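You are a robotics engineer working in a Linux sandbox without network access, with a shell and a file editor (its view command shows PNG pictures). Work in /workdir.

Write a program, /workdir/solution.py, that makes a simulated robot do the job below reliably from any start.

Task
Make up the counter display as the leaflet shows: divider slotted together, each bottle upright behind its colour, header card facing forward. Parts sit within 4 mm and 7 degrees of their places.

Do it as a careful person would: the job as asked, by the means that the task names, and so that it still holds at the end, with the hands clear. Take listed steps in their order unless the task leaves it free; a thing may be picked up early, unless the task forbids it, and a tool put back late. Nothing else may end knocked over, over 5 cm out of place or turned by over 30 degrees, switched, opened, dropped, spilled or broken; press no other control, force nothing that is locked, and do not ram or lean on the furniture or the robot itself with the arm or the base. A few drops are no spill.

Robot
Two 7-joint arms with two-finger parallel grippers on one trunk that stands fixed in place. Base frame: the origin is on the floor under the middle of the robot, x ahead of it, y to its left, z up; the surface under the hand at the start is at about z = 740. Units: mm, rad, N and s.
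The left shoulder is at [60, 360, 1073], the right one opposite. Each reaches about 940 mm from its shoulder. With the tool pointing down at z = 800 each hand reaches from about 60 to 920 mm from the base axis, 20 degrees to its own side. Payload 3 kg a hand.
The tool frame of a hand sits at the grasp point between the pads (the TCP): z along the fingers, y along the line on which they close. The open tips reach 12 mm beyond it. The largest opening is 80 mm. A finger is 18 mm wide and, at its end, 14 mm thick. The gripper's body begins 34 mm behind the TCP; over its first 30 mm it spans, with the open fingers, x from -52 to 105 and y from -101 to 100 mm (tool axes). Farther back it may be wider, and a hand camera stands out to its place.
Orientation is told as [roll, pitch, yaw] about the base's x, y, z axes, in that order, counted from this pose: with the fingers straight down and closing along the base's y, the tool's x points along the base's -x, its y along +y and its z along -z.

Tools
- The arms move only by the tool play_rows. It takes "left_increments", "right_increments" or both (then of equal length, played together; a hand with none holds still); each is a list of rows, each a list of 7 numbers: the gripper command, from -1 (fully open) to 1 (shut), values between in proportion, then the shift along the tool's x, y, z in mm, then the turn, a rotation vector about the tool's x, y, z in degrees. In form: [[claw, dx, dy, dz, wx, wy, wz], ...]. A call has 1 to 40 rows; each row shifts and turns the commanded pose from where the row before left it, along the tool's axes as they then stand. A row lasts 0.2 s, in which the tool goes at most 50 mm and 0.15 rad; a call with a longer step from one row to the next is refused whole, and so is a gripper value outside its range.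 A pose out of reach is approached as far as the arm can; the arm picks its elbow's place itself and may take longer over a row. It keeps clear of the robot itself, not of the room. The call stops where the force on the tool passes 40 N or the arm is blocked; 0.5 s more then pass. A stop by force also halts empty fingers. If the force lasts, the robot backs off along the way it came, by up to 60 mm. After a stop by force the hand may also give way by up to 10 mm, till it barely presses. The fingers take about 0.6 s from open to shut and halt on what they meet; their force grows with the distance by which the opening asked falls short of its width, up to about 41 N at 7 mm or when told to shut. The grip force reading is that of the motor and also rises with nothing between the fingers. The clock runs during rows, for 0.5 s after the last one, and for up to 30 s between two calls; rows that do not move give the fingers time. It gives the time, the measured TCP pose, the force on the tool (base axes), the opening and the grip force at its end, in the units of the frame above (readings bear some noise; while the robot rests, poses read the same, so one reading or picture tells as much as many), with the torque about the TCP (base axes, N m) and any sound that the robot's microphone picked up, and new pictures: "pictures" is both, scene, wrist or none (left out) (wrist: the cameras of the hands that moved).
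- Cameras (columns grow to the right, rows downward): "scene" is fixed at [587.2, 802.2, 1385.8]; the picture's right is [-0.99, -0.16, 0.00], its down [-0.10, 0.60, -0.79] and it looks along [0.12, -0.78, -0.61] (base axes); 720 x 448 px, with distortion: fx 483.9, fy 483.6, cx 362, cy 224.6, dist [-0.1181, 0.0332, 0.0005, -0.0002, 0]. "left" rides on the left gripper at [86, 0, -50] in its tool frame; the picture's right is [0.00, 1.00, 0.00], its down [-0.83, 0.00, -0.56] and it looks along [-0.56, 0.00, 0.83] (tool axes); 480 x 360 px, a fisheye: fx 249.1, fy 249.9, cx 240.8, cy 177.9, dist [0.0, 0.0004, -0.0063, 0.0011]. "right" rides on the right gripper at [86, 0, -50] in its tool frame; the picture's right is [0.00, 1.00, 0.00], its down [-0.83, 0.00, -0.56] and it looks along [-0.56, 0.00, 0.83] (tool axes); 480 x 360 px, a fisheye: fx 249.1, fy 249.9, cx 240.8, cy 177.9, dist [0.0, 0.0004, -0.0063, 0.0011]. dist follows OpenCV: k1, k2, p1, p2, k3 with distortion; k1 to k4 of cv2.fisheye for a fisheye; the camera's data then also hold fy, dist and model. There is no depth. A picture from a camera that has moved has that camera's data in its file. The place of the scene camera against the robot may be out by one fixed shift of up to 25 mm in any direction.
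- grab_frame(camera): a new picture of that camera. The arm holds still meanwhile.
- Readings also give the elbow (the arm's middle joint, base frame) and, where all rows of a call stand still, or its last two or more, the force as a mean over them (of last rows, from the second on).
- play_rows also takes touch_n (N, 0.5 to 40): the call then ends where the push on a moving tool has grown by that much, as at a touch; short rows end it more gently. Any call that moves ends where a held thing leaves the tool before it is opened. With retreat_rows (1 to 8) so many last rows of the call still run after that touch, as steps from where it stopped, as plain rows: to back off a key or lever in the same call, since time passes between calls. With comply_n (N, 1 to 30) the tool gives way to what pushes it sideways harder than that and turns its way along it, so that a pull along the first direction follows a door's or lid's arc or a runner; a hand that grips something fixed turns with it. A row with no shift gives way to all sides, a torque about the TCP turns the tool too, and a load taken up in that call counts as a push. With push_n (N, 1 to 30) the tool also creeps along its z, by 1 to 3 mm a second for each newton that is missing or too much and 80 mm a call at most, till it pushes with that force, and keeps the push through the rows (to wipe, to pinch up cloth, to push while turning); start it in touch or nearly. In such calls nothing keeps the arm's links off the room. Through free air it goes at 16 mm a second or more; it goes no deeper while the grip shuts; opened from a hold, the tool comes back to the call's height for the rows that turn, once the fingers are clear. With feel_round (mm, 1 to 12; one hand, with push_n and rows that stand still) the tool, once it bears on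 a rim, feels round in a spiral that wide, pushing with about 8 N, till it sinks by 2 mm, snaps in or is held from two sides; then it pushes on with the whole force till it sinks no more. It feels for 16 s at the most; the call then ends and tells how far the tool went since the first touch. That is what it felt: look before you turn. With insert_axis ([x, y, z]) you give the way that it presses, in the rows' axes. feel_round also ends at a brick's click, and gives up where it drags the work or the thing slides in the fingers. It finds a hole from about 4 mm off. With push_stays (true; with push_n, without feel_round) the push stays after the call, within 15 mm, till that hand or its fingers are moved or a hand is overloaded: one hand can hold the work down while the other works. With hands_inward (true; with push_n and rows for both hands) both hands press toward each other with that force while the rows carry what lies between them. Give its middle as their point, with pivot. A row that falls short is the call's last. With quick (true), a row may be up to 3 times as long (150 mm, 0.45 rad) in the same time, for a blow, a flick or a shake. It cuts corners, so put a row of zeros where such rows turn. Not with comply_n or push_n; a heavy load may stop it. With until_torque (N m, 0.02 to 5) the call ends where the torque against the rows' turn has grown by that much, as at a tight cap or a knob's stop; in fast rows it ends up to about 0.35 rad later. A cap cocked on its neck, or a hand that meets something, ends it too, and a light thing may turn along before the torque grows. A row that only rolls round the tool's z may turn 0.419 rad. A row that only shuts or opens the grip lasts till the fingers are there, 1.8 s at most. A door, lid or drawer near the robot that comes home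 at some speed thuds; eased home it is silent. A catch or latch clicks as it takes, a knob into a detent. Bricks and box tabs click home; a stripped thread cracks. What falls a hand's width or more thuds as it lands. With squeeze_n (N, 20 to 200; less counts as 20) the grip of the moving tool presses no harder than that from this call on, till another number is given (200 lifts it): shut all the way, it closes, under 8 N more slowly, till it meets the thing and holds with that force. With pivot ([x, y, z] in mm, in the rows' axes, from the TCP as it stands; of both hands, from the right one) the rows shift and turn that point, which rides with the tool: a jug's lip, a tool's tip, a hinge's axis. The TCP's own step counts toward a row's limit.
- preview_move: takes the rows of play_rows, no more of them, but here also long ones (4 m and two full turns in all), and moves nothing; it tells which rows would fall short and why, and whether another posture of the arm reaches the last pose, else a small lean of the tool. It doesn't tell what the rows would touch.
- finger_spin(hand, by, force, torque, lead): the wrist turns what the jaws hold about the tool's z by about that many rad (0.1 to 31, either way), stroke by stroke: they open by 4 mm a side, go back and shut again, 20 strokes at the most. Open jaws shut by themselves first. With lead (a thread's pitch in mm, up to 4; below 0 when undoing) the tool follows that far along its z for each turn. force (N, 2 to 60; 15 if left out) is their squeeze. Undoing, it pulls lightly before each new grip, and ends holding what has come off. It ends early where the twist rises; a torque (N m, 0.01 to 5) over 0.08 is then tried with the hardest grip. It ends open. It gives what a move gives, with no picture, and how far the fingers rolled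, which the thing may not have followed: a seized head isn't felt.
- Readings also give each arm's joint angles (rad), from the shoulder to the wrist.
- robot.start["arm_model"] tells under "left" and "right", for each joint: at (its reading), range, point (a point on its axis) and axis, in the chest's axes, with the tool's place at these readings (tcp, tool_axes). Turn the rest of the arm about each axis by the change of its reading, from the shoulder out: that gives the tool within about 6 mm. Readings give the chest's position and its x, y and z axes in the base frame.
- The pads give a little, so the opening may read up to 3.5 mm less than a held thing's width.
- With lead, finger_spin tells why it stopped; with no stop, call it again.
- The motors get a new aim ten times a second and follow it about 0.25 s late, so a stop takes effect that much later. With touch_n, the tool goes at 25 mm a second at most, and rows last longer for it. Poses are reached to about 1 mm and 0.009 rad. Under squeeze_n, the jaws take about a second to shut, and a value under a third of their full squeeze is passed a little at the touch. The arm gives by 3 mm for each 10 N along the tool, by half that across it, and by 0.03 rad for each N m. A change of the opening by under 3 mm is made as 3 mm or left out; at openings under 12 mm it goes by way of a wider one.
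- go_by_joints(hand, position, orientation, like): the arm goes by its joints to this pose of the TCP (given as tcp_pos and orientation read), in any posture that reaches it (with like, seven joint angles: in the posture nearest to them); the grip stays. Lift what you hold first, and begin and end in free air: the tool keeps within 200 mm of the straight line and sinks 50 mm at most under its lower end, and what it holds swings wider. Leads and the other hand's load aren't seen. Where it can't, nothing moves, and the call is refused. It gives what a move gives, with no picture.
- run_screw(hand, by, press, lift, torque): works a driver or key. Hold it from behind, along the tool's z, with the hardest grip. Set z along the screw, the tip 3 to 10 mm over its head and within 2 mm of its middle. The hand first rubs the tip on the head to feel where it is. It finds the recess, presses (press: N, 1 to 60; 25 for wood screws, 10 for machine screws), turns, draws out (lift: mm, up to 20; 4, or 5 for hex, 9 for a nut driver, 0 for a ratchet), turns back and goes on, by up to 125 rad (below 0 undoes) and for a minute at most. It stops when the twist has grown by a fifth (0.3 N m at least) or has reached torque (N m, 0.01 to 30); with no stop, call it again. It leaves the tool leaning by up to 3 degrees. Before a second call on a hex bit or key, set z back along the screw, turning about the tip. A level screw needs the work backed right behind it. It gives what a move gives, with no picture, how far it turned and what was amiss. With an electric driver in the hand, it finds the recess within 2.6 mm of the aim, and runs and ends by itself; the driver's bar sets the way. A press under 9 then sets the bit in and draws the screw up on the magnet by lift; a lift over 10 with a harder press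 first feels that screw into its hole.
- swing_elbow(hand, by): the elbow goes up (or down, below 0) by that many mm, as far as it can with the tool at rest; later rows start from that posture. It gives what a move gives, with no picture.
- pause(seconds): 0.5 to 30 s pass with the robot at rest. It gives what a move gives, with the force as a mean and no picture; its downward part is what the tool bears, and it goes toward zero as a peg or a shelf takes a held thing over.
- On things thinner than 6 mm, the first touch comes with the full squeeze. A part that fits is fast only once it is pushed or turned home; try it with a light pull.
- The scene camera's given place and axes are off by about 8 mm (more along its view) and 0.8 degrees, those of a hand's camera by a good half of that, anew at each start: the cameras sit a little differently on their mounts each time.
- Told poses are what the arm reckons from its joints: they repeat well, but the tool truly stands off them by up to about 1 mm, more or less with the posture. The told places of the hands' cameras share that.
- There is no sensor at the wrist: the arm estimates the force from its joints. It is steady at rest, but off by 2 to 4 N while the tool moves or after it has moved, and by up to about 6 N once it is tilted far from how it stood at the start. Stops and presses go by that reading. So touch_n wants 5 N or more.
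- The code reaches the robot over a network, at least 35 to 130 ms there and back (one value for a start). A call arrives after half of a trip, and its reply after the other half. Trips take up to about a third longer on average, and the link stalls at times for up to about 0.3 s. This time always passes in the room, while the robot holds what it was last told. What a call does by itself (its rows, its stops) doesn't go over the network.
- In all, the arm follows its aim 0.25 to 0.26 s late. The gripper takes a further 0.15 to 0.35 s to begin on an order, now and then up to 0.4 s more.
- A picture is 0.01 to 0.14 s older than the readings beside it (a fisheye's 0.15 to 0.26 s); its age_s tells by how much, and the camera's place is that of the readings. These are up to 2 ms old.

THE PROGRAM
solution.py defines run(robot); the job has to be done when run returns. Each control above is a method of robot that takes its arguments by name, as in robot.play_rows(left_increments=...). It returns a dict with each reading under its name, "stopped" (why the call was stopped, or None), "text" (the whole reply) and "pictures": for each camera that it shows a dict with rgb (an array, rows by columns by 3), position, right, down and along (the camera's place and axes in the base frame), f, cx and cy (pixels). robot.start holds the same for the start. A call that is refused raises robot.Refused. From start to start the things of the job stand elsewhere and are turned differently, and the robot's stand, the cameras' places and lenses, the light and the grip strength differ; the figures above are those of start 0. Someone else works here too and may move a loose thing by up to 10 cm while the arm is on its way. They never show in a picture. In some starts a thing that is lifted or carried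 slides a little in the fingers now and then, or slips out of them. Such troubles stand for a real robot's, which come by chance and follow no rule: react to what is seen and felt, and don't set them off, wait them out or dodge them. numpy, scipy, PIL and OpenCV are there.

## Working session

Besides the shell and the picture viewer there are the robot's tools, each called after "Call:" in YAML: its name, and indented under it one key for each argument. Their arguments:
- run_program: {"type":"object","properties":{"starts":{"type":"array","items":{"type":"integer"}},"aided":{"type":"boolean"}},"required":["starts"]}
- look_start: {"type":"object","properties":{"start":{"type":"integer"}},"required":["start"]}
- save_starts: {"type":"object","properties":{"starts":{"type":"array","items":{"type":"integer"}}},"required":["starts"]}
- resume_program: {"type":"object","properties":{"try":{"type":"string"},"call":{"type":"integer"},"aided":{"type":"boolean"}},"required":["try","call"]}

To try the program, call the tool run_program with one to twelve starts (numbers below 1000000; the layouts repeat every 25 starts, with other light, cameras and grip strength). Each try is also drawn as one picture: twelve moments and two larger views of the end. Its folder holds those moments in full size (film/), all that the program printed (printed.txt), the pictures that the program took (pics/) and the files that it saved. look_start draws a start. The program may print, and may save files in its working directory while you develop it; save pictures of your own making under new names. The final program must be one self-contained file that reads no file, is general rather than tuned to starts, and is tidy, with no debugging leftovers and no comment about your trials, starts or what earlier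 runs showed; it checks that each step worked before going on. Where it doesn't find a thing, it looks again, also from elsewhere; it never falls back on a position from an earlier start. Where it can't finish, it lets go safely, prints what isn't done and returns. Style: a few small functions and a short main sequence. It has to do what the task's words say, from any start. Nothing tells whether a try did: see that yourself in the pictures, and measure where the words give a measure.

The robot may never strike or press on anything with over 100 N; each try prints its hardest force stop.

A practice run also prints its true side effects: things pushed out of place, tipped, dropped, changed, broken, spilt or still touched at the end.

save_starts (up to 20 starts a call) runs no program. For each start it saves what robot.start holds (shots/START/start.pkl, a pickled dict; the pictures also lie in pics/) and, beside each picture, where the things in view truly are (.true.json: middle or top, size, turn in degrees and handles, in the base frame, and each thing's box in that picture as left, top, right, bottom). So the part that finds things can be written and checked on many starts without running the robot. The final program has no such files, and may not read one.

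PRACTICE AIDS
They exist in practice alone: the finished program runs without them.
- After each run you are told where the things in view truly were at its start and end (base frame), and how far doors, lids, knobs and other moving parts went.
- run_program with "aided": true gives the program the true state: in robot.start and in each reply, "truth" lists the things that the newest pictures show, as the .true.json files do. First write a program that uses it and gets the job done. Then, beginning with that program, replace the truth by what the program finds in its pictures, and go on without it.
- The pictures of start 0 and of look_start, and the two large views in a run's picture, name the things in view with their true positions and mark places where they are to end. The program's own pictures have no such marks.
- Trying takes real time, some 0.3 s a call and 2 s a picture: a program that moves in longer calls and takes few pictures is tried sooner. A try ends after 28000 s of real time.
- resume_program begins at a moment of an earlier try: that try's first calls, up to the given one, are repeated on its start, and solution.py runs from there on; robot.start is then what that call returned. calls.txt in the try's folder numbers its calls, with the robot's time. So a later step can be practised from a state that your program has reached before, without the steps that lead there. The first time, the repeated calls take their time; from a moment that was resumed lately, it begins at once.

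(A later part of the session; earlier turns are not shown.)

```bash
cd /workdir && cat src/p6_find.py
```

```text
# ---------------------------------------------------------------- finding things

def over(arm, place, height, turn=0):
    """A pose from which the arm's camera looks down on this place."""
    return arm.within_reach(pose(*place[:2, 3], height, yaw=heading(place) + turn))


def locate(view, shape, place, blockers, free=ON_TABLE):
    """Fits a yellow or brown thing that stands near this pose. Gives the pose and how well its outline matches."""
    place = search_edges(view, shape, place, {X: 14, Y: 14, YAW: 4}, blockers, by_colour=True)
    place, quality = fit(view, shape, place, free, blockers, by_colour=True)
    return fit(view, shape, place, free, blockers)[0], quality


def reach(arm, scene, hand):
    """Takes the hand to this pose, keeping what it carries low over the table."""
    if arm.load and not arm.is_near(hand):
        arm.other.park()
        arm.go(*low_way(arm, scene, hand), hand, step=25)
    else:
        arm.travel(hand)


def look_round(arm, *holders):
    """Views that cover the arm's half of the table, and the ground close round these holders."""
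    views, turn = [], next(arm.glances)
    hands = [pose(x, y * arm.outward, 1080, yaw=turn) for x, y in ((480, 330), (720, 330), (720, 100), (480, 100))]
    hands += [over(arm, facing(arm, holder.place), 1060, turn + side) for holder in holders for side in (90, -90)]
    arm.get_ready(80)
    for hand in hands:
        arm.travel(hand)
        views.append(arm.look())
    return views


def whole_table(scene, views):
    return Plan(views, *scene.bounds, 5)


def erase(views, things):
    for view, thing in itertools.product(views, things):
        view.erase(*thing)


def list_bottles(scene, views, yaws=()):
    """Notes the loose bottles that these views show, the clearest of each colour."""
    scene.bottles = []
    for colour, place in whole_table(scene, views).bottles(yaws, scene.misses):
        is_fixture = (np.linalg.norm(scene.fixtures[:, :2] - apply(place, (0, 0, 57))[:2], axis=1) < (12 if is_upright(place) else 40)).any()
        if scene.missing(colour) and not is_fixture:
            scene.bottles.append(Bottle(colour, place))


def survey(left, right, scene):
    """Finds the stand, the box and the bottles, and calibrates both cameras on the box."""
    views = {arm: look_round(arm) for arm in (left, right)}
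    all_views = views[left] + views[right]
    for holder in (scene.stand, scene.box):
        holder.place, score = whole_table(scene, all_views).best(holder.pattern, np.arange(-180, 180, 4))
        log(holder.name, numbers(holder.place), score)  #D
        if score < 0.5:
            raise Setback(f'the {holder.name} is not in sight')
        erase(all_views, holder.things())
    list_bottles(scene, all_views)
    first, second = (calibrate_camera(arm, scene, views[arm]) for arm in (right, left))
    if abs(heading(inverse(first) @ second)) > 90:
        raise Setback("the box's front can't be told from its back")
    list_bottles(scene, all_views)
    if len(scene.bottles) < 2:
        raise Setback('the bottles are not in sight')
    map_table(scene, all_views, views[left] + views[right])
    search(left, scene, scene.stand)
    scene.box.home, scene.stand.home = scene.box.place, scene.stand.place
    scene.bounds = scene.spots[0] - 130, scene.spots[-1] + 130


def map_table(scene, high_views, views):
    """Notes the table's edges, the fixtures, the spots for putting things down, and where unneeded bottles belong."""
    places = np.array([place[:2, 3] for _, place in scene.things()])
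    (front, right), (back, left) = places.min(0), places.max(0)
    scene.edge, scene.end = table_corner(views, front, left)
    log('edge', scene.edge, scene.end)  #D
    fixtures = whole_table(scene, high_views).fixtures()
    scene.fixtures = fixtures[(fixtures[:, 0] > front + 100) & (BOX_ROOM.depth(apply(inverse(scene.box.place), fixtures)) < -25)]
    scene.spots = grid(np.arange(min(front, scene.edge + 80), back, 15), np.arange(right - 190, scene.end - 70, 15))
    scene.homes = {bottle.colour: bottle.place for bottle in scene.bottles if bottle.colour not in COLOURS}


def sight_box(views, box, blockers):
    """Fits the box in view after view, each time from what the earlier ones have shown.

    Gives the summed quality of the sightings, the camera's mounting error, the box's pose and the misfit.
    """
    mount, misfit, sightings, qualities = np.eye(4), np.inf, {}, {}
    for view in views * 2:
        view.camera = view.told @ mount
        seen, qualities[view] = locate(view, BOX, box, blockers, range(6))
        points = view.outline(BOX, seen, blockers)[0][::4]
        sightings.pop(view, None)
        if qualities[view] > 0.8 and len(points) > 60:
            sightings[view] = view, points, view.project(apply(seen, points))
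            mount, box, misfit = calibrate(list(sightings.values()), box)
    log('sight', np.array(list(qualities.values())), len(sightings))  #D
    return sum(qualities[view] for view in sightings), mount, box, misfit


def calibrate_camera(arm, scene, views):
    """Adds views of the box from four sides to learn how the camera sits. Gives the box's pose, the right way round."""
    box, near_views = scene.box, []
    blockers = scene.things(but=box)
    for turn, side, height in ((100, 35, 890), (35, -35, 1040), (-35, 35, 890), (-100, -35, 1040)):
        hand = arm.within_reach(facing(arm, box.place) @ pose(z=height - TABLE, yaw=turn * arm.outward) @ pose(y=side))
        if crowding(HAND_ROOM, hand, cloud(blockers)) > 0:
            hand[2, 3] = 940
        arm.travel(hand)
        near_views.append(arm.look())
    views[:0] = sorted(near_views, key=lambda view: -view.told[2, 3])
    quality, mount, place, misfit = max((sight_box(views, box.place @ pose(yaw=turn), blockers) for turn in (0, 180)),
                                        key=lambda result: result[0])
    log('mount', numbers(mount), 'box', numbers(place), quality, misfit)  #D
    if quality < 4 or misfit > 1:
        raise Setback(f"the {arm.side} camera's pictures of the box don't agree")
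    arm.mount, box.place = mount, place
    for view in views:
        view.camera = view.told @ mount
    return place


def measure(arm, scene, holder, view, place):
    """Where the view shows the box or the stand near this pose, and how sure that is."""
    holder.place, before = place, holder.place
    blockers = scene.things(but=holder) + arm.carried()
    holder.place = before
    place, _ = locate(view, holder.shape, place, blockers)
    return place, agreement(view, holder.shape, place, blockers)


def search(arm, scene, holder):
    """Looks for the box or the stand from high up, round where it was last seen, till one view is sure or three agree."""
    views, places, (x, y, _, _, _, yaw) = [], [], numbers(holder.place)
    for turn in (0, 50, -50, 100, -100):
        arm.travel(over(arm, facing(arm, holder.place), 1060, turn))
        views.append(arm.look())
        views[-1].blockers += arm.carried()
        erase(views[-1:], [thing for other in (scene.box, scene.stand) if other is not holder for thing in other.things()])
        patch = Plan(views, (x - 260, y - 260), (x + 260, y + 260), 4)
        guesses = holder.place, patch.best(holder.pattern, yaw + np.arange(-45, 46, 3))[0]
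        place, sureness = best(measure(arm, scene, holder, views[-1], guess) for guess in guesses)
        log('search', holder.name, numbers(place)[[0, 1, 5]], sureness)  #D
        places += [place] * (sureness > 0.35)
        if sureness > 0.65 or sum(apart(place, each) < 2 for each in places) > 2:
            holder.place = place
            return
    raise Setback(f'the {holder.name} is not in sight')


def confirm(arm, scene, holder, hand):
    """Goes to this hand pose and measures the box or the stand from there. Gives the view."""
    for doubt in (0.55, 0):
        reach(arm, scene, hand)
        view, expected = arm.look(), holder.place
        place, sureness = measure(arm, scene, holder, view, expected)
        log('confirm', holder.name, numbers(place)[[0, 1, 5]], 'moved', numbers(inverse(expected) @ place)[[0, 1, 5]], sureness)  #D
        if sureness >= doubt and apart(place, expected) < 7:
            holder.place = place
            return view
        search(arm, scene, holder)
        if apart(holder.place, expected) > 5:
            break
    raise Setback(f'the {holder.name} is not where it was')


def find_card(arm, scene, holder, name, local, spot, turn, spans, least=0.45):
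    """Looks for a card at this pose in the box or the stand, from above a spot in its frame, and takes note of it."""
    shape = CARDS[name]
    arm.get_ready(80)
    for glance in (0, 20, -20):
        hand = over(arm, holder.place @ local @ spot, 1030 if shape is HEADER else 940, turn + glance)
        view, expected = confirm(arm, scene, holder, hand), holder.place @ local
        blockers = scene.things(but=name)
        place, quality = fit(view, shape, search_edges(view, shape, expected, spans, blockers), sorted({Y, *spans}), blockers)
        log('find_card', name, numbers(inverse(holder.place) @ place), quality)  #D
        if quality > least:
            if abs((inverse(expected) @ place)[0, 3]) < 2.5:
                place = shifted(place, [X], -(inverse(expected) @ place)[0, 3])
            holder.parts[name] = inverse(holder.place) @ place
            return True
    holder.parts.pop(name, None)
    return False


def is_in_slot(arm, scene, name):
    """Looks whether a card stands in its slot, into which it may also have dropped back."""
    stand, spot = scene.stand, pose(-20 if name == 'header' else 10, -15)
    span, least = (8, 0.45) if name in stand.parts else (22, 0.6)
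    scene.slots[name] = stand.parts.get(name, scene.slots[name])
    return find_card(arm, scene, stand, name, scene.slots[name], spot, 45, {X: span, ROLL: 3}, least)


def find_fallen(arm, scene, name):
    """Looks from all round for a card that has been dropped, first from high up and then from nearer. Gives its pose."""
    shape, middle, glance = CARDS[name], arm.last_held, next(arm.glances)
    arm.get_ready(80)
    for height, radius in ((1080, 240), (1000 if shape is HEADER else 960, 60)):
        views = []
        for turn in range(-140, 141, 70):
            arm.travel(arm.within_reach(facing(arm, at_height(middle, height)) @ pose(yaw=turn + glance - 45) @ pose(-70)))
            views.append(arm.look())
        erase(views, [thing for thing in scene.things() if thing[0] in (STAND, SHORT, LONG)])
        middle, score = CardSearch(views, shape).around(middle[:3, 3], radius)
        log('fallen', numbers(middle), score)  #D
    if score < 0.3:
        raise Setback(f'the {name} was dropped and is not in sight')
    return middle @ pose(z=-shape.height / 2)


def measure_flat(arm, scene, name, place):
    """Measures a strip that lies flat near this pose. Gives it as a thing of its own, with its top toward -y."""
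    shape = CARDS[name]
    corners = zip(apply(FLAT, shape.low), apply(FLAT, shape.high))
    strip = Holder(name, Blocks(*(np.transpose(pair).ravel() for pair in corners)), flat_pattern(shape))
    strip.place = laid_flat(place)
    view = confirm(arm, scene, strip, over(arm, facing(arm, strip.place), 900))
    log('sides', [fit(view, strip.shape, strip.place @ pose(yaw=turn), ON_TABLE, scene.things())[1] for turn in (0, 180)])  #D
    strip.place = best(fit(view, strip.shape, strip.place @ pose(yaw=turn), ON_TABLE, scene.things()) for turn in (0, 180))[0]
    return strip


def read_labels(arms, scene):
    """The colours on the box's front, from its -x end."""
    patches = [grid(x + np.arange(-12, 13, 3), [-51.5], np.arange(33, 42, 2)) for x in COLUMNS]
    hues = [np.empty((0, 2))] * len(patches)
    for turn in (0, 35, -35, 60, -60):
        hand = scene.box.place @ pose(y=-50, yaw=90 + turn) @ pose(-60, 0, 200)
        arm = min(arms, key=lambda arm: arm.strain(hand))
        view = confirm(arm, scene, scene.box, arm.within_reach(hand))
        for index, patch in enumerate(patches):
            points = apply(scene.box.place, patch)
            points = points[view.sees(points, scene.things())]
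            if len(points):
                hues[index] = np.r_[hues[index], hue_of(sample(view.smooth, view.project(points)[None])[0])]
        if min(map(len, hues)) > 15:
            seen = [np.median(each, axis=0) for each in hues]
            log('labels', np.array(seen).ravel() * 100)  #D
            return min(itertools.permutations(COLOURS),
                       key=lambda order: np.square(np.subtract(seen, [HUES[colour] for colour in order])).sum())
    raise Unfinished("the colours on the box can't be read")


def find_bottles(arm, scene):
    """Looks over the table anew for the loose bottles, with the other hand's camera too if one is missing."""
    views = []
    for each in (arm,) if arm.other.load else (arm, arm.other):
        views += look_round(each, scene.box)
        erase(views, scene.box.things() + scene.stand.things())
        list_bottles(scene, views, range(0, 360, 10))
        if not any(map(scene.missing, COLOURS)):
            break


def measure_standing(view, colour, place, blockers, span):
    """Where the view shows a bottle upright near this pose, and how well it matches (0 if the colour is another)."""
    for share in (1, 0.3):
        place = search_edges(view, BOTTLE, place, {X: share * span, Y: share * span}, blockers)
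    place, quality = fit(view, BOTTLE, place, (X, Y), blockers)
    log('  bottle', colour, place[:2, 3], quality, view.share(colour, apply(place, ring(10, 88))))  #D
    return place, quality * (view.share(colour, apply(place, ring(10, 88))) > 0.6)


def spot_bottle(view, colour, near, blockers):
    """Where the view shows a bottle round this place, upright or on its side, and how well its edges and colours match."""
    erase([view], blockers)
    patch, spans = Plan([view], near[:2, 3] - 130, near[:2, 3] + 130, 2), {Y: 4, Z: 10, ROLL: 4}
    standing, first_score = patch.best(standing_pattern(colour), [0])
    standing, first = measure_standing(view, colour, standing, blockers, 8)
    lying, second_score = patch.best(lying_pattern(colour), np.arange(0, 360, 4))
    lying, second = fit(view, BOTTLE, search_edges(view, BOTTLE, lying @ LYING, spans, blockers), list(spans), blockers)
    log('  spot', colour, 'up', standing[:2, 3], first_score, first, 'lying', apply(lying, (0, 0, 57))[:2], second_score, second)  #D
    return best([(standing, first + first_score), (lying, second + second_score)])


def measure_bottle(arm, scene, bottle):
    """Measures a loose bottle from where the hand is."""
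    view, blockers = arm.look(), scene.things(but=bottle)
    if is_upright(bottle.place):
        place, quality = measure_standing(view, bottle.colour, bottle.place, blockers, 14)
        if quality > 0.42:
            bottle.place = place
            return
    place, quality = spot_bottle(view, bottle.colour, bottle.middle(), blockers)
    if quality < 1.52:
        scene.misses.append(bottle.place)
        find_bottles(arm, scene)
        raise Setback(f'a {bottle.colour} bottle is not where it was')
    bottle.place = place


def find_bottle(arm, scene, bottle):
    arm.get_ready(48)
    arm.travel(over(arm, facing(arm, bottle.middle()), 930, 30 * (len(scene.misses) % 2)))
    measure_bottle(arm, scene, bottle)


def is_filled(arm, scene, cell):
    """Looks whether a bottle of the right colour stands in this cell, and takes note of it."""
    box = scene.box
    local = box.parts.setdefault(cell, easiest(arm, scene, BOTTLE, cell_places(*cell)))
    arm.open(48)
    for height in (45, 100):
        view = confirm(arm, scene, box, box.place @ local @ GRIPS[BOTTLE] @ pose(z=height))
        place, quality = measure_standing(view, scene.labels[cell[1]], box.place @ local, scene.things(but=cell), 4)
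        if quality > 0.35 and apart(place, box.place @ local) < 5:
            return True
    del box.parts[cell]
    return False
```

```bash
cd /workdir && sed -n 1,380p src/p7_job.py
```

```text
# ---------------------------------------------------------------- handling

def close_on(arm, hand, thickness, onward=()):
    """Comes down along the fingers onto this pose and grips something that thick, which may yield along an onward way.

    A strip is squeezed lightly across its width.
    """
    start, gap = arm.aim, 40 * (1 - arm.claw)
    arm.go(hand @ pose(z=(inverse(hand) @ start)[2, 3]), step=15)
    if arm.move(hand, step=10, touch_n=8):
        arm.open(0, squeeze_n=20 if thickness > 50 else 200)
        arm.move(*onward, step=8, touch_n=20)
        if max(thickness - 4, 1) < arm.gap < thickness + 1.5:
            return
        arm.open(gap)
    arm.go(arm.aim @ inverse(hand) @ start, step=15)
    raise Setback('a grip missed')


def let_go(arm, gap, clearance):
    arm.open(gap)
    arm.load = None
    arm.go(arm.aim @ pose(z=clearance), step=12)


def set_down(arm, scene, near, keep_from):
    """Puts the load on the free spot nearest to one place and well away from others. Gives its pose there."""
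    place = free_place(arm, scene, near, keep_from)
    log('set down', numbers(arm.holding(place)))  #D
    reach(arm, scene, pose(z=40 if arm.load in CARDS.values() else 26) @ arm.holding(place))
    arm.move(pose(z=-6) @ arm.holding(place), step=4, touch_n=5)
    let_go(arm, arm.gap + 21, 45)
    return place


# ---------------------------------------------------------------- the box and the stand

def grip_holder(arm, scene, holder, grip, thickness):
    """Grips what is at this pose in the frame of the box or the stand, after a last look from just above it."""
    arm.open(thickness + 19)
    confirm(arm, scene, holder, holder.place @ grip @ pose(z=35))
    close_on(arm, holder.place @ grip, thickness)


def slide(arm, scene, holder, goal, grip, thickness):
    """Slides the box or the stand over the table."""
    confirm(arm, scene, holder, over(arm, holder.place, 945, heading(grip)))
    grip_holder(arm, scene, holder, grip, thickness)
    arm.move(*(between(holder.place, goal)[1:] @ grip), step=5 if holder.parts else 14)
    place = arm.pose @ inverse(grip)
    holder.place, holder.shifted = pose(*place[:2, 3], TABLE, yaw=heading(place)), True
    let_go(arm, thickness + 19, 35)
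    confirm(arm, scene, holder, over(arm, holder.place, 945, heading(grip)))


def place_box(left, right, scene):
    """Slides the box to where both arms can work in it, after taking bottles out of its way."""
    stand = scene.stand
    on_stand = [(STAND, pose()), (HEADER, HEADER_ASIDE), *((CARDS[name], local) for name, local in stand.parts.items())]
    stand_things = [(shape, base @ local) for shape, local in on_stand for base in (stand.home, stand.place, plan_stand(stand, left))]
    for cleared in range(4):
        remaining, place, drag = plan_box(scene, left, right, np.r_[cloud(scene.loose() + stand_things), scene.fixtures])
        if remaining < 6 or cleared == 3 or right.load:
            break
        bottle = min(scene.bottles, key=lambda each: apart(each.place, place))
        move_bottle(right, scene, bottle, bottle.place, keep_from=[place])
    if drag:
        slide(drag[0], scene, scene.box, place, drag[1], 3)
    scene.box.settled = scene.box.place


def keep_box_in_reach(left, right, scene):
    if len(scene.box.parts) < len(CARDS) and apart(scene.box.place, scene.box.settled) > 15:
        place_box(left, right, scene)


def pull_stand(arm, scene):
    """Draws the stand toward the arm, if the header is out of reach."""
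    goal = plan_stand(scene.stand, arm)
    if apart(goal, scene.stand.place) > 10:
        slide(arm, scene, scene.stand, goal, pose(0, SLOTS[0], 48), 3)


def stand_back(arm, scene):
    """Slides the stand back to where it stood, once all the cards are in the box."""
    stand = scene.stand
    if stand.shifted and 'header' in scene.box.parts and apart(stand.place, stand.home) > 25:
        _, grip = sliding_grip([arm], stand, between(stand.place, stand.home), scene.surroundings(stand)) or (arm, RIB_GRIPS[0])
        slide(arm, scene, stand, stand.home, grip, stand.thickness)


# ---------------------------------------------------------------- the cards

def take_card(arm, scene, name):
    stand, shape = scene.stand, CARDS[name]
    grip_holder(arm, scene, stand, stand.parts[name] @ GRIPS[shape], 3)
    x, _, z, _, pitch, _ = numbers(inverse(arm.pose) @ stand.place @ stand.parts[name])
    arm.load, arm.in_hand = shape, pose(x, 0, z, pitch=pitch)


def header_aside(arm, scene):
    """Slides the header along its slot, out of the way of the hand that takes the strips."""
    stand = scene.stand
    if not is_in_slot(arm, scene, 'header'):
        raise Setback('the header is not in its slot')
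    take_card(arm, scene, 'header')
    lifted, aside = pose(0, SLOTS[4], 15), HEADER_ASIDE @ pose(z=1, roll=-1)
    way = lifted @ pose(stand.parts['header'][0, 3]), lifted @ pose(-80), aside
    arm.move(*(arm.holding(stand.place @ local) for local in way), step=8)
    released, expected = arm.pose @ arm.in_hand, stand.place
    let_go(arm, 22, 35)
    stand.parts['header'] = HEADER_ASIDE @ pose(roll=-2)
    search(arm, scene, stand)
    if apart(stand.place, expected) > 5:
        stand.parts['header'], stand.shifted = inverse(stand.place) @ released, True
        raise Setback('the stand moved along with the header')


def pinch_flat(arm, scene, name, place, hand):
    """Takes a strip that lies flat by its long edges, with a light grip at about this hand pose."""
    strip, planned = measure_flat(arm, scene, name, place), inverse(laid_flat(place)) @ hand
    grip = min(planned, pose(yaw=180) @ planned, key=lambda each: abs(heading(inverse(hand) @ strip.place @ each)))
    arm.open(76)
    confirm(arm, scene, strip, strip.place @ grip @ pose(z=70))
    arm.go(strip.place @ grip @ pose(z=8), step=15)
    arm.move(strip.place @ grip @ pose(z=-5), step=1, touch_n=5)
    arm.go(arm.aim @ pose(z=0.5))
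    if arm.pose[2, 3] < TABLE + 15:
        arm.open(0, squeeze_n=20)
    if not 54 < arm.gap < 60:
        let_go(arm, 76, 60)
        raise Setback('a grip missed')
    arm.load, arm.in_hand = CARDS[name], inverse(grip) @ FLAT @ pose(yaw=heading(grip))


def take_loose(arm, scene, shape, gap, way, hold, thickness):
    """Takes a card that leans, lies on something or juts out over the table's edge."""
    arm.open(gap)
    arm.travel(way[0] @ pose(z=50))
    scene.tried_grips.append(way[0])
    log('loose grip', numbers(hold), numbers(way[0]), thickness, gap)  #D
    close_on(arm, way[0], thickness, way[1:])
    arm.load, arm.in_hand = shape, inverse(hold)
    arm.move(pose(z=40) @ arm.aim, step=8, touch_n=10)


def drag(arm, way, gap):
    """Presses the fingertips, this far apart, on a lying card and drags it along."""
    arm.open(gap)
    arm.travel(pose(z=20) @ way[0])
    arm.move(pose(z=-8) @ way[0], step=2, touch_n=5)
    arm.move(*(at_height(hand, arm.aim[2, 3]) for hand in way[1:]), step=8, push_n=8)
    arm.last_held = arm.aim = arm.pose


def lay_flat(arm, scene):
    """Stands the held strip on open table and tips it over."""
    hanging = apply(arm.in_hand, arm.load.points)
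    height = max(-hanging[:, 2].min(), 12)
    hand = open_spot(arm, scene)[0] @ pose(-hanging[:, 0].mean(), -height / 2, height)
    reach(arm, scene, pose(z=25) @ hand)
    arm.move(pose(z=-10) @ hand, step=4, touch_n=5)
    let_go(arm, arm.gap + 20, 2)
    arm.go(arm.aim @ pose(y=20 + height / 5), arm.aim @ pose(y=30 + height / 5, z=50), step=8)


def turn_upright(arm, scene):
    """Has the other hand take the flat strip by its end and turn it upright, and takes it back from above."""
    helper, shape = arm.other, arm.load
    end = pose(shape.half_length - 4, 0, 12, pitch=90) @ pose(yaw=180)
    meeting = pose(520, 60 * arm.outward, 1010, yaw=-90 * arm.outward)
    reach(arm, scene, meeting)
    hand, in_hand = arm.pose @ arm.in_hand @ end, inverse(GRIPS[shape] @ pose(z=12))
    helper.open(24)
    helper.go(hand @ pose(z=200), hand @ pose(z=45))
    try:
        close_on(helper, hand, 3)
        helper.load, helper.in_hand = shape, inverse(end)
        let_go(arm, 80, 130)
        helper.go(helper.holding(meeting @ in_hand), step=20)
        arm.open(22)
        close_on(arm, meeting, 3)
        arm.load, arm.in_hand = shape, in_hand
    finally:
        let_go(helper, 24, 45)
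        helper.go(helper.aim @ pose(z=180))
        helper.park()


def is_held_deep(arm, view):
    """Whether the held strip's top edge, which passes close by the camera, shows at full width against the dark pads."""
    pixels = view.project(apply(arm.pose, grid([-10], np.arange(-13, 13.1, 0.2), [-9, -5, -1]))).reshape(-1, 3, 2)
    red = uniform_filter1d(sample(view.smooth, pixels)[..., 0] * (sample(view.warmth, pixels) > 0.2), 3, axis=0)
    darkest, brightest = (extreme(red, 25, axis=0, mode='constant') for extreme in (minimum_filter1d, maximum_filter1d))
    pads = np.percentile(sample(view.smooth, pixels)[..., 0], 20, axis=0)
    return (darkest > np.maximum(1.5 * pads, 0.85 * brightest)).any()


def finds_corner(arm, view):
    """Measures the held card by its lower corner against the table. Tells whether that is about where it should be."""
    along, across = np.arange(-9, 9, 0.1), np.arange(-5, 5.1, 0.1)
    points = apply(arm.pose @ arm.in_hand, grid(along - arm.load.half_length, across, [0]))
    warmth = sample(view.warmth, view.project(points).reshape(len(along), -1, 2))
    ridge = warmth.max(1)
    rise = ridge[20:] - ridge[:-20]
    if ridge[0] > -0.1 or rise.max() < 0.35:
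        log('no corner', ridge[0], rise.max())  #D
        return False
    inside = warmth[rise.argmax() + 20]
    x, y = along[rise.argmax() + 10], across[inside > (inside.max() + ridge[0]) / 2].mean()
    log('corner', x, y, rise.max(), ridge[0])  #D
    arm.in_hand = arm.in_hand @ pose(x, y)
    return True


def side_view(arm, scene, eye):
    """The held card as the other hand's camera shows it from this pose."""
    arm.other.open(80)
    arm.other.swing(eye)
    view = arm.other.look()
    arm.other.park()
    view.blockers += [(hand_in_view(arm.gap), arm.pose), *scene.things()]
    return view


def seen_from_side(arm, view):
    """How the held card sits between the fingers."""
    shape = arm.load
    face = grid(np.arange(3 - shape.half_length, shape.half_length - 2, 4), [0], np.arange(3, 56, 4))

    def rated(guess, spans):
        place, quality = fit(view, shape, search_edges(view, shape, guess, spans), (X, Z, PITCH))
        return place, quality + view.share('orange', apply(place, face))

    slid = grid([4, -10, -24], np.arange(-12, 91, 6) * -np.sign(GRIPS[shape][0, 3]))
    place, score = best(rated(arm.pose @ pose(z=z, pitch=pitch) @ inverse(GRIPS[shape]), {X: 24, Z: 10, PITCH: 4})
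                        for z, pitch in slid)
    usual, usual_score = rated(arm.pose @ arm.in_hand, {X: 8, Z: 4, PITCH: 2})
    log('from side', numbers(inverse(arm.pose) @ place @ GRIPS[shape])[[0, 2, 4]], score, 'near', numbers(inverse(arm.pose) @ usual @ GRIPS[shape])[[0, 2, 4]], usual_score)  #D
    return inverse(arm.pose) @ (usual if usual_score > score - 0.08 or score < 1.2 else place)


def shift_grip(arm, place, *hands):
    """Lets the card stand at this pose between barely open fingers, moves them through these poses and grips again."""
    arm.open(8)
    arm.move(*hands, step=6)
    arm.open(0)
    arm.in_hand = inverse(arm.pose) @ place


def roll_level(arm, place):
    """Sets a card that has slid on its lowest corner and rolls it level about that, so that it turns between the fingers.

    Tells whether it then stands at this pose on the table.
    """
    tilt, gripped = np.degrees(np.arctan2(arm.in_hand[0, 2], arm.in_hand[2, 2])), inverse(arm.in_hand)[:3, 3]
    corner = pose(np.sign(tilt) * arm.load.half_length)
    tilted = (place @ corner @ pose(angle / 4, pitch=angle) @ inverse(corner) for angle in np.linspace(tilt, 0, 9))
    way = [pose(*apply(card, gripped), yaw=heading(place)) for card in tilted]
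    arm.go(at_height(way[0], arm.aim[2, 3]), pose(z=35) @ way[0], step=25)
    arm.move(*way, step=5, touch_n=16)
    return apart(arm.pose, way[-1]) < 5 and not arm.move(pose(z=-9) @ way[-1], step=2, touch_n=9)


def grip_afresh(arm, scene):
    """Looks at the held card from the side. If it has slid, stands it between barely open fingers and grips it anew.

    Tells whether that was needed.
    """
    (place, eye), grip = open_spot(arm, scene), GRIPS[arm.load]
    for count in range(8):
        reach(arm, scene, at_height(place @ grip, TABLE + 240))
        arm.in_hand = seen_from_side(arm, side_view(arm, scene, eye))
        x, _, z, _, pitch, _ = numbers(arm.in_hand @ grip)
        if abs(x) < 7 and abs(z) < 4 and abs(pitch) < 2.5:
            arm.in_hand = pose(x) @ inverse(grip)
            return count > 0
        if roll_level(arm, place):
            shift_grip(arm, place, place @ grip)
    raise Unfinished("a card doesn't stay straight between the fingers")


def quarter_turns(arm, scene):
    """Sees which way up the held header hangs. Gives the number of quarter turns by which it is off, and their sign."""
    place, eye = open_spot(arm, scene)
    reach(arm, scene, at_height(place @ GRIPS[HEADER], TABLE + 260))
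    middles = np.array([arm.in_hand @ pose(z=85, pitch=turn) for turn in (0, 90, 180, 270)])
    scores = CardSearch([side_view(arm, scene, eye)], HEADER).scores(arm.pose @ middles, 9)
    arm.in_hand = middles[scores.argmax()] @ pose(z=-85)
    quarters = round(np.degrees(np.arctan2(arm.in_hand[0, 2], arm.in_hand[2, 2])) / 90)
    log('quarters', quarters, scores)  #D
    return abs(quarters), np.sign(quarters)


def turn_header(arm, scene):
    """Turns the held header top up: stood on the table, it is gripped anew by a corner for each quarter turn."""
    quarters, side = quarter_turns(arm, scene)
    hands = [pose(75 * side, 0, 160, pitch=45 * side), pose(-75 * side, 0, 160, pitch=-45 * side), GRIPS[HEADER]]
    place = open_spot(arm, scene, hands, range(-160, 180, 30))[0]
    for count in range(quarters, -1, -1):
        width, height = (170, 177) if count % 2 else (177, 170)
        standing = place @ pose(z=height / 2, pitch=90 * side * count) @ pose(z=-85)
        if count == quarters:
            reach(arm, scene, pose(z=95) @ arm.holding(standing))
        arm.go(*(pose(z=z) @ arm.holding(standing) for z in (95, 20)), step=20)
        arm.move(pose(z=-15) @ arm.holding(standing), step=3, touch_n=7)
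        corner = place @ pose(side * (width / 2 - 15), 0, height - 15)
        grips = (corner, corner @ pose(pitch=45 * side)) if count else (place @ GRIPS[HEADER],)
        shift_grip(arm, standing, pose(*arm.aim[:3, 3], yaw=heading(place)), *grips)
        arm.go(pose(z=95 if count else 10) @ arm.aim, step=20)


def lookout(arm, place):
    """A hand pose near the held card's place from which the camera sees both the card and the whole box beside it."""
    beside = -np.copysign(75, arm.mount[0, 3])
    offsets = {LONG: [(-55, beside, 196)], SHORT: [(-55, 0, 126)], HEADER: [(0, 40, 125), (-60, 40, 125), (-60, 0, 125)]}
    return arm.within_reach(min((arm.holding(place @ pose(*offset)) for offset in offsets[arm.load]), key=arm.strain))


def way_in(shape, slot):
    """A card's way into the box as (x, y, z, pitch) of its leading lower corner, counted from where that ends.

    That corner dips in first and finds its wall. A short strip straddles the long one, which stands at the x given
    as slot, and rocks it upright onto the midline before it slides into its notch. The header finds the box's raised back.
    """
    if shape is LONG:
        return [(-5, 0, 54, 4), (-5, 0, 39, 4), (5.5, 0, 39, 4), (5.5, 0, 39, 0), (4.5, 0, 33, 0), (4, 0, 3, 0)]
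    if shape is SHORT:
        return [(slot, 9, 61, 4), (slot, 9, 50, 4), (-2.5, 9, 48, 4), (-2.5, 9, 43, 4), (3.5, 9, 43, 4), (3.5, 9, 43, 0),
                (2.5, 9, 32, 0), (2, 9, 30.3, 2.3), (3, 9, 33.7, -2.3), (2.5, 9, 32, 0), (2.5, 0, 32, 0), (2.5, 0, 3, 0)]
    return [(-4.5, -2.5, 64, 2), (-4.5, -2.5, 49, 2), (-4.5, 3.5, 49, 2), (-4.5, 3, 42, 2), (3.5, 2.5, 42, 2),
            (3, 2.5, 42, 0), (1.5, 1, 35, 0), (1, 0.5, 3, 0)]


def find_notch(arm, scene, view, local):
    """How far the long strip's notch lies from where it is expected, as x and y of the short strip at this pose in the box."""
    expected, blockers = scene.box.place @ PLACES['long strip'], scene.things(but='long strip') + arm.carried()
    place, quality = fit(view, LONG, search_edges(view, LONG, expected, {Y: 4.5}, blockers), ON_TABLE, blockers)
    log('long', numbers(inverse(expected) @ place), quality)  #D
    if quality < 0.4:
        raise Setback("the long strip doesn't stand")
    return (inverse(scene.box.place @ local) @ place @ inverse(PLACES['long strip']) @ local)[:2, 3].clip((-5, -1.5), (5, 1.5))


def height_over(arm, place):
    return (inverse(place) @ arm.pose @ arm.in_hand)[2, 3]


def work_home(arm, place, above_floor):
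    """Lowers a card that is well inside the box to the floor. Where it jams, it is eased off and moved to and fro."""
    for _ in range(4):
        if arm.is_at(above_floor) or arm.move(above_floor, step=5, touch_n=7):
            arm.move(pose(z=-9) @ above_floor, step=1.5, touch_n=5)
        log('seated', numbers(inverse(place) @ arm.pose @ arm.in_hand))  #D
        if height_over(arm, place) < 2.5:
            break
        eased = at_height(above_floor, arm.pose[2, 3] + 1.5)
        arm.go(*(eased @ pose(x, y) for x, y in ((0, 0), (2.5, 0), (-2.5, 0), (0, 0), (0, 1.5), (0, -1.5), (0, 0))), step=1)


def lower_card(arm, place, slot):
    """Lowers the held card into the box, with a halt at each bend of its way. Tells whether it came down to the floor.

    A short strip leads with the corner that tilts the long one least, goes on to rock that upright if it binds,
    and leaves it upright if it has to come out again.
    """
    end = -1 if slot > 0.5 else np.sign(GRIPS[arm.load][0, 3])
    corner = pose(end * arm.load.half_length)
    way = [arm.holding(place @ corner @ pose(end * x, y, z, pitch=end * pitch) @ inverse(corner))
           for x, y, z, pitch in way_in(arm.load, end * slot)]
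    arm.go(at_height(way[0], arm.aim[2, 3]), step=15)
    if arm.move(pose(z=10) @ way[0], step=15, touch_n=7):
        arm.move(*np.repeat(way, 3, 0)[2:-2], step=5, touch_n=11 if arm.load is HEADER else 7)
    log('entered', numbers(inverse(place) @ arm.pose @ arm.in_hand))  #D
    if arm.load is SHORT and 30 < height_over(arm, place) < 42:
        for hand in way[-5:]:
            arm.move(hand, step=5, touch_n=7)
    if height_over(arm, place) < 40:
        work_home(arm, place, way[-1])
    elif arm.load is SHORT and height_over(arm, place) < 53 and not is_upright(inverse(way[-1]) @ arm.pose):
```

```bash
cd /workdir && sed -n '381,$p' src/p7_job.py
```

```text
        arm.go(way[1], step=2)
    return height_over(arm, place) < 4


def across_strip(arm):
    """How the brightness changes across the long strip's top between the fingers, in steps of 0.1 mm."""
    view, offsets = arm.look(), np.arange(-80, 81) / 10
    pixels = view.project(apply(arm.pose @ arm.in_hand, grid(np.arange(-24, 40, 2), offsets, [58])))
    return np.gradient(sample(view.smooth, pixels.reshape(-1, len(offsets), 2)).mean((0, 2)))


def stand_free(arm):
    """Lets the long strip come to rest between barely open fingers, until it is seen to stay upright."""
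    upright = across_strip(arm)
    for _ in range(4):
        arm.open(0)
        arm.open(4)
        arm.robot.pause(seconds=2)
        arm.open(8)
        shifts = [np.correlate(across_strip(arm), upright, 'same').argmax() - len(upright) // 2 for _ in range(3)]
        log('tilt', shifts)  #D
        if np.abs(shifts).max() < 12 and np.ptp(shifts) < 6:
            return


def insert_card(arm, scene, name):
    """Lowers the held card into its place. If it has slid or is blocked, it is gripped afresh for another try."""
    box, shape, is_wary = scene.box, CARDS[name], True
    local = easiest(arm, scene, shape, card_places(name))
    for aside in (0, 0, 0, 1, -1, 0, 1, -1):
        view = confirm(arm, scene, box, lookout(arm, box.place @ local))
        has_corner = shape is not LONG and finds_corner(arm, view)
        looks_right = has_corner if shape is HEADER else is_held_deep(arm, view)
        log('looks right', looks_right)  #D
        if looks_right or not is_wary:
            slot, notch = find_notch(arm, scene, view, local) if shape is SHORT else (0, aside * (shape is HEADER))
            box.parts[name] = local
            if lower_card(arm, box.place @ local @ pose(aside, notch), slot):
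                if shape is LONG:
                    stand_free(arm)
                return let_go(arm, 16, 35)
            del box.parts[name]
            arm.rise(arm.aim[2, 3] + 65, step=4)
        is_wary = grip_afresh(arm, scene) or looks_right
    raise Unfinished(f"the {name} doesn't go in")


def draw_out(arm, scene, name):
    """Stands the held card straight, so that it doesn't bind in its slot, and lifts it out. The stand has to stay behind."""
    stand, lift = scene.stand, pose(z=25)
    x, y, z, _, pitch, _ = numbers(stand.parts.pop(name))
    straight = arm.holding(stand.place @ pose(x, y, z, pitch=pitch))
    arm.go(straight, lift @ straight, step=8)
    view = arm.look()
    stayed, came = (measure(arm, scene, stand, view, place)[1] for place in (stand.place, lift @ stand.place))
    log('drawn', stayed, came)  #D
    if came > max(stayed, 0.55):
        arm.move(straight, step=4, touch_n=7)
        let_go(arm, 22, 35)
        raise Setback(f'the {name} is stuck in the stand')


def make_room(arm, scene, card):
    """Slides the stand or the box away from the points of a fallen card. Tells whether either could give way."""
    choices = [(arm, scene.stand)] + [(arm.other, scene.box)] * (len(scene.box.parts) < len(CARDS))
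    for mover, holder in sorted(choices, key=lambda choice: -hemming(choice[1], choice[1].place, card)):
        if retreat := plan_retreat(mover, scene, holder, card):
            slide(mover, scene, holder, *retreat, holder.thickness)
            return True
    return False


def pick_up(arm, scene, name):
    """Takes up a card that was dropped. A strip is first laid flat. A card that offers no grip is given room or dragged."""
    shape = CARDS[name]
    for _ in range(10):
        place = find_fallen(arm, scene, name)
        is_flat, card = lies_flat(shape, place), apply(place, shape.filling(12))
        if shape is not HEADER and is_flat and (hand := pinch_grip(arm, scene, shape, place)) is not None:
            return pinch_flat(arm, scene, name, place, hand)
        if grip := loose_grip(arm, scene, shape, place):
            take_loose(arm, scene, shape, *grip)
            if shape is HEADER:
                return turn_header(arm, scene)
            lay_flat(arm, scene)
            continue
        gap = 50 if shape is HEADER and is_flat else 10
        way = drag_way(arm, scene, shape, place, gap)
        if (way is None or shape is not HEADER) and make_room(arm, scene, card):
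            continue
        if way is None:
            break
        drag(arm, way, gap)
    raise Unfinished(f"the {name} was dropped and can't be picked up")


def fetch_card(arm, scene, name):
    """Takes a card from the stand, or from where it has fallen."""
    stand = scene.stand
    at_slot = stand.place @ stand.parts.get(name, scene.slots[name]) @ GRIPS[CARDS[name]]
    if name in stand.parts:
        arm.last_held = at_slot
    if apart(arm.last_held, at_slot) < 120 and is_in_slot(arm, scene, name):
        take_card(arm, scene, name)
        draw_out(arm, scene, name)
    else:
        pick_up(arm, scene, name)


def check_card(arm, scene, name):
    box = scene.box
    turn = 45 if arm.twist(box.place @ box.parts[name]) < 0 else -45
    spot = inverse(box.parts[name]) @ pose(yaw=heading(box.parts[name]))
    if not find_card(arm, scene, box, name, box.parts[name], spot, turn, {X: 3, Y: 5, YAW: 2}):
        raise Setback(f"the {name} isn't in its place")


def put_card(arm, scene, name):
    """Lowers a card into the box and checks that it stands in its place."""
    if name in scene.stand.parts:
        keep_box_in_reach(arm, arm.other, scene)
    if not arm.load and name not in scene.box.parts:
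        fetch_card(arm, scene, name)
    if arm.load and arm.in_hand[2, 2] < 0.5:
        (turn_header if name == 'header' else turn_upright)(arm, scene)
    if arm.load:
        keep_box_in_reach(arm, arm.other, scene)
        insert_card(arm, scene, name)
    check_card(arm, scene, name)


# ---------------------------------------------------------------- the bottles

def grip_bottle(arm, scene, bottle):
    """Grips a loose bottle. One that stands gets a last look from just above it."""
    find_bottle(arm, scene, bottle)
    hand, drawback = bottle_grip(arm, bottle.place, scene.obstacles(but=bottle))
    log('bottle grip', numbers(hand), drawback)  #D
    if drawback > 16:
        raise Setback(f'a {bottle.colour} bottle is out of reach or leaves the hand no room')
    seen = pose(*bottle.place[:3, 3], yaw=heading(hand)) if is_upright(bottle.place) else bottle.place
    thickness = 28.8 if (inverse(seen) @ hand)[2, 3] > 80 else 40
    arm.open(thickness + 19.2)
    arm.travel(hand @ pose(z=45))
    if is_upright(seen):
        measure_bottle(arm, scene, bottle)
        if apart(bottle.place, seen) > 8 or not is_upright(bottle.place):
            raise Setback('a bottle is not where it was')
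    close_on(arm, pose(*(bottle.place - seen)[:3, 3]) @ hand, thickness)
    arm.load, arm.in_hand = BOTTLE, inverse(hand) @ seen
    scene.bottles.remove(bottle)
    scene.handled.add(bottle.colour)


def put_aside(arm, scene, bottle, near, keep_from):
    bottle.place = set_down(arm, scene, near, keep_from)
    scene.bottles.append(bottle)


def awkwardness(arm, scene, bottle):
    return np.inf if arm.load else bottle_grip(arm, bottle.place, scene.obstacles(but=bottle))[1]


def move_bottle(arm, scene, bottle, near, keep_from):
    """Moves a loose bottle to a free spot, with the other hand if that has a much better grip on it."""
    if awkwardness(arm.other, scene, bottle) + 4 < awkwardness(arm, scene, bottle):
        arm = arm.other
    grip_bottle(arm, scene, bottle)
    put_aside(arm, scene, bottle, near, keep_from)


def stand_up(arm, scene, bottle):
    """Stands up a bottle that lies, after moving the neighbours that leave the hand no room."""
    find_bottle(min(arm, arm.other, key=lambda each: each.strain(facing(each, bottle.place))), scene, bottle)
    for other in sorted(scene.bottles, key=lambda each: apart(each.middle(), bottle.middle()))[1:5]:
        if min(awkwardness(each, scene, bottle) for each in (arm, arm.other)) < 3:
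            break
        if is_upright(other.place) and apart(other.middle(), bottle.middle()) < 170:
            move_bottle(arm, scene, other, other.place, keep_from=[bottle.middle(), scene.box.place])
    for _ in range(3):
        if not is_upright(bottle.place):
            move_bottle(arm, scene, bottle, bottle.middle(), keep_from=[scene.box.place])


def nearest_bottle(scene, colour):
    """The distance from the box of the nearest loose bottle of this colour, and that bottle."""
    return min(((apart(each.place, scene.box.place), each) for each in scene.bottles if each.colour == colour),
               key=lambda pair: pair[0], default=(np.inf, None))


def take_bottle(arm, scene, colour):
    """Takes a loose bottle of this colour so that it hangs straight below the hand. Any that have fallen are stood up."""
    for bottle in [each for each in scene.bottles if not is_upright(each.place)]:
        stand_up(arm, scene, bottle)
    _, bottle = nearest_bottle(scene, colour)
    if bottle is None:
        raise Setback(f'no {colour} bottle is in sight')
    if awkwardness(arm, scene, bottle) > 12:
        move_bottle(arm, scene, bottle, bottle.place, keep_from=[scene.box.place])
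    for _ in range(4):
        grip_bottle(arm, scene, bottle)
        if is_upright(arm.in_hand):
            return
        put_aside(arm, scene, bottle, bottle.middle(), keep_from=[scene.box.place])
    raise Setback(f"a {colour} bottle can't be gripped from above")


def hangs_straight(arm, view):
    """Measures how the held bottle sits between the fingers. Tells whether it still hangs straight, by its cap."""
    if arm.gap < 20:
        arm.in_hand = inverse(NOZZLE_GRIP)
        return False
    place, quality = fit(view, BOTTLE, search_edges(view, BOTTLE, arm.pose @ arm.in_hand, {X: 3, Y: 2}), (X, Y))
    if quality < 0.43:
        guesses = (search_edges(view, BOTTLE, arm.pose @ pose(pitch=pitch) @ arm.in_hand, {X: 5, Y: 3, Z: 10})
                   for pitch in range(-16, 17, 4))
        tilted, _ = best(fit(view, BOTTLE, guess, (X, Y, Z, ROLL, PITCH)) for guess in guesses)
        log('bottle free', numbers(inverse(place) @ tilted))  #D
        if abs(numbers(inverse(place) @ tilted)[PITCH]) > 7:
            place = tilted
    arm.in_hand = inverse(arm.pose) @ place
    log('bottle_in_hand', numbers(arm.in_hand), quality)  #D
    return is_upright(arm.in_hand)


def lower_bottle(arm, place):
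    """Lowers the held bottle, and a little to each side if it lands on a divider. Tells whether it came down to the floor."""
    for x, y in ((0, 0), (2.5, 0), (-2.5, 0), (0, 2.5), (0, -2.5)):
        above, low, below = (arm.holding(place @ pose(x, y, z)) for z in (63, 4, -5))
        arm.rise(above[2, 3], step=5)
        if arm.move(above, low, step=5, touch_n=7):
            arm.move(below, step=2, touch_n=5)
        log('seated', numbers(inverse(place) @ arm.pose @ arm.in_hand))  #D
        if not 40 < height_over(arm, place) < 62:
            break
    return height_over(arm, place) < 12


def insert_bottle(arm, scene, cell):
    """Lowers the held bottle into its cell. If it has slid or is blocked, it is stood on the table to be gripped afresh."""
    box = scene.box
    local = easiest(arm, scene, BOTTLE, cell_places(*cell))
    views = (confirm(arm, scene, box, arm.holding(box.place @ local @ pose(z=z))) for z in (130, 70))
    arm.rise(TABLE + GRIPS[BOTTLE][2, 3] + 15)
    if hangs_straight(arm, arm.look()) and all(hangs_straight(arm, view) for view in views):
        box.parts[cell] = local
        if lower_bottle(arm, box.place @ local):
            return let_go(arm, 40, 45)
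        del box.parts[cell]
        arm.rise(TABLE + 235, step=10)
    put_aside(arm, scene, Bottle(scene.labels[cell[1]], None), arm.pose, keep_from=[box.place])
    raise Setback("a bottle doesn't go in")


def put_bottle(arm, scene, cell):
    """Stands a bottle of the colour that the label asks for in this cell, unless one has dropped into it, and checks it."""
    box, colour = scene.box, scene.labels[cell[1]]
    keep_box_in_reach(arm.other, arm, scene)
    if not arm.load and cell not in box.parts:
        if any(map(scene.missing, COLOURS)):
            find_bottles(arm, scene)
        if scene.missing(colour) and is_filled(arm, scene, cell):
            return
        take_bottle(arm, scene, colour)
    if arm.load:
        insert_bottle(arm, scene, cell)
    if not is_filled(arm, scene, cell):
        raise Setback("a bottle isn't in its cell")


def fill_row(arm, scene, row):
    """Fills a row, each time with the bottle that has the shortest way."""
    find_bottles(arm, scene)
    while cells := [(row, column) for column in range(len(COLUMNS)) if (row, column) not in scene.box.parts]:
        persist(put_bottle, arm, scene, min(cells, key=lambda cell: nearest_bottle(scene, scene.labels[cell[1]])[0]))


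def bottles_back(arm, scene):
    """Puts back a bottle that isn't needed, if it had to be moved."""
    for bottle in list(scene.bottles):
        home = scene.homes.get(bottle.colour, bottle.place)
        if bottle.colour in scene.handled and apart(bottle.place, home) > 25:
            move_bottle(arm, scene, bottle, home, keep_from=[])


# ---------------------------------------------------------------- the job

def persist(step, *arguments):
    """Does a step, anew after each setback."""
    for _ in range(10):
        try:
            return step(*arguments)
        except Setback as setback:
            reason = setback
            log('SETBACK', setback)  #D
    raise Unfinished(reason)


def make_up_display(left, right, scene):
    persist(survey, left, right, scene)
    persist(place_box, left, right, scene)
    persist(pull_stand, left, scene)
    scene.labels = persist(read_labels, (left, right), scene)
    log(scene.labels)  #D
    persist(header_aside, left, scene)
    for name in ('long strip', 'short strip 1', 'short strip 2', 'short strip 3'):
        persist(put_card, left, scene, name)
    for row in range(len(ROWS)):
        fill_row(right, scene, row)
    persist(put_card, left, scene, 'header')


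def clear_away(arm, scene):
    if arm.load:
        set_down(arm, scene, arm.pose, keep_from=[scene.box.place])
    arm.park()


def attempt(robot, step, *arguments):
    """Does a step, and says what kept it from its end."""
    try:
        step(*arguments)
    except (Unfinished, Setback, robot.Refused) as reason:
        print(f'Stopped: {reason}.')
        log('STOPPED', reason)  #D


def report(scene):
    cards = [f'the {name}' for name in CARDS if name not in scene.box.parts]
    bottles = len(ROWS) * len(COLUMNS) - sum(part not in CARDS for part in scene.box.parts)
    left_out = cards + [f'{bottles} of the bottles'] * (bottles > 0)
    print(f'Not in the display: {", ".join(left_out)}.' if left_out else 'The display is made up.')


def run(robot):
    left, right, scene = Arm(robot, 'left'), Arm(robot, 'right'), Scene()
    left.other, right.other = right, left
    attempt(robot, make_up_display, left, right, scene)
    for arm in sorted((left, right), key=lambda arm: arm.load is None):
        attempt(robot, clear_away, arm, scene)
    attempt(robot, persist, stand_back, left, scene)
    attempt(robot, persist, bottles_back, right, scene)
    for arm in (left, right):
        attempt(robot, arm.park)
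    report(scene)
```

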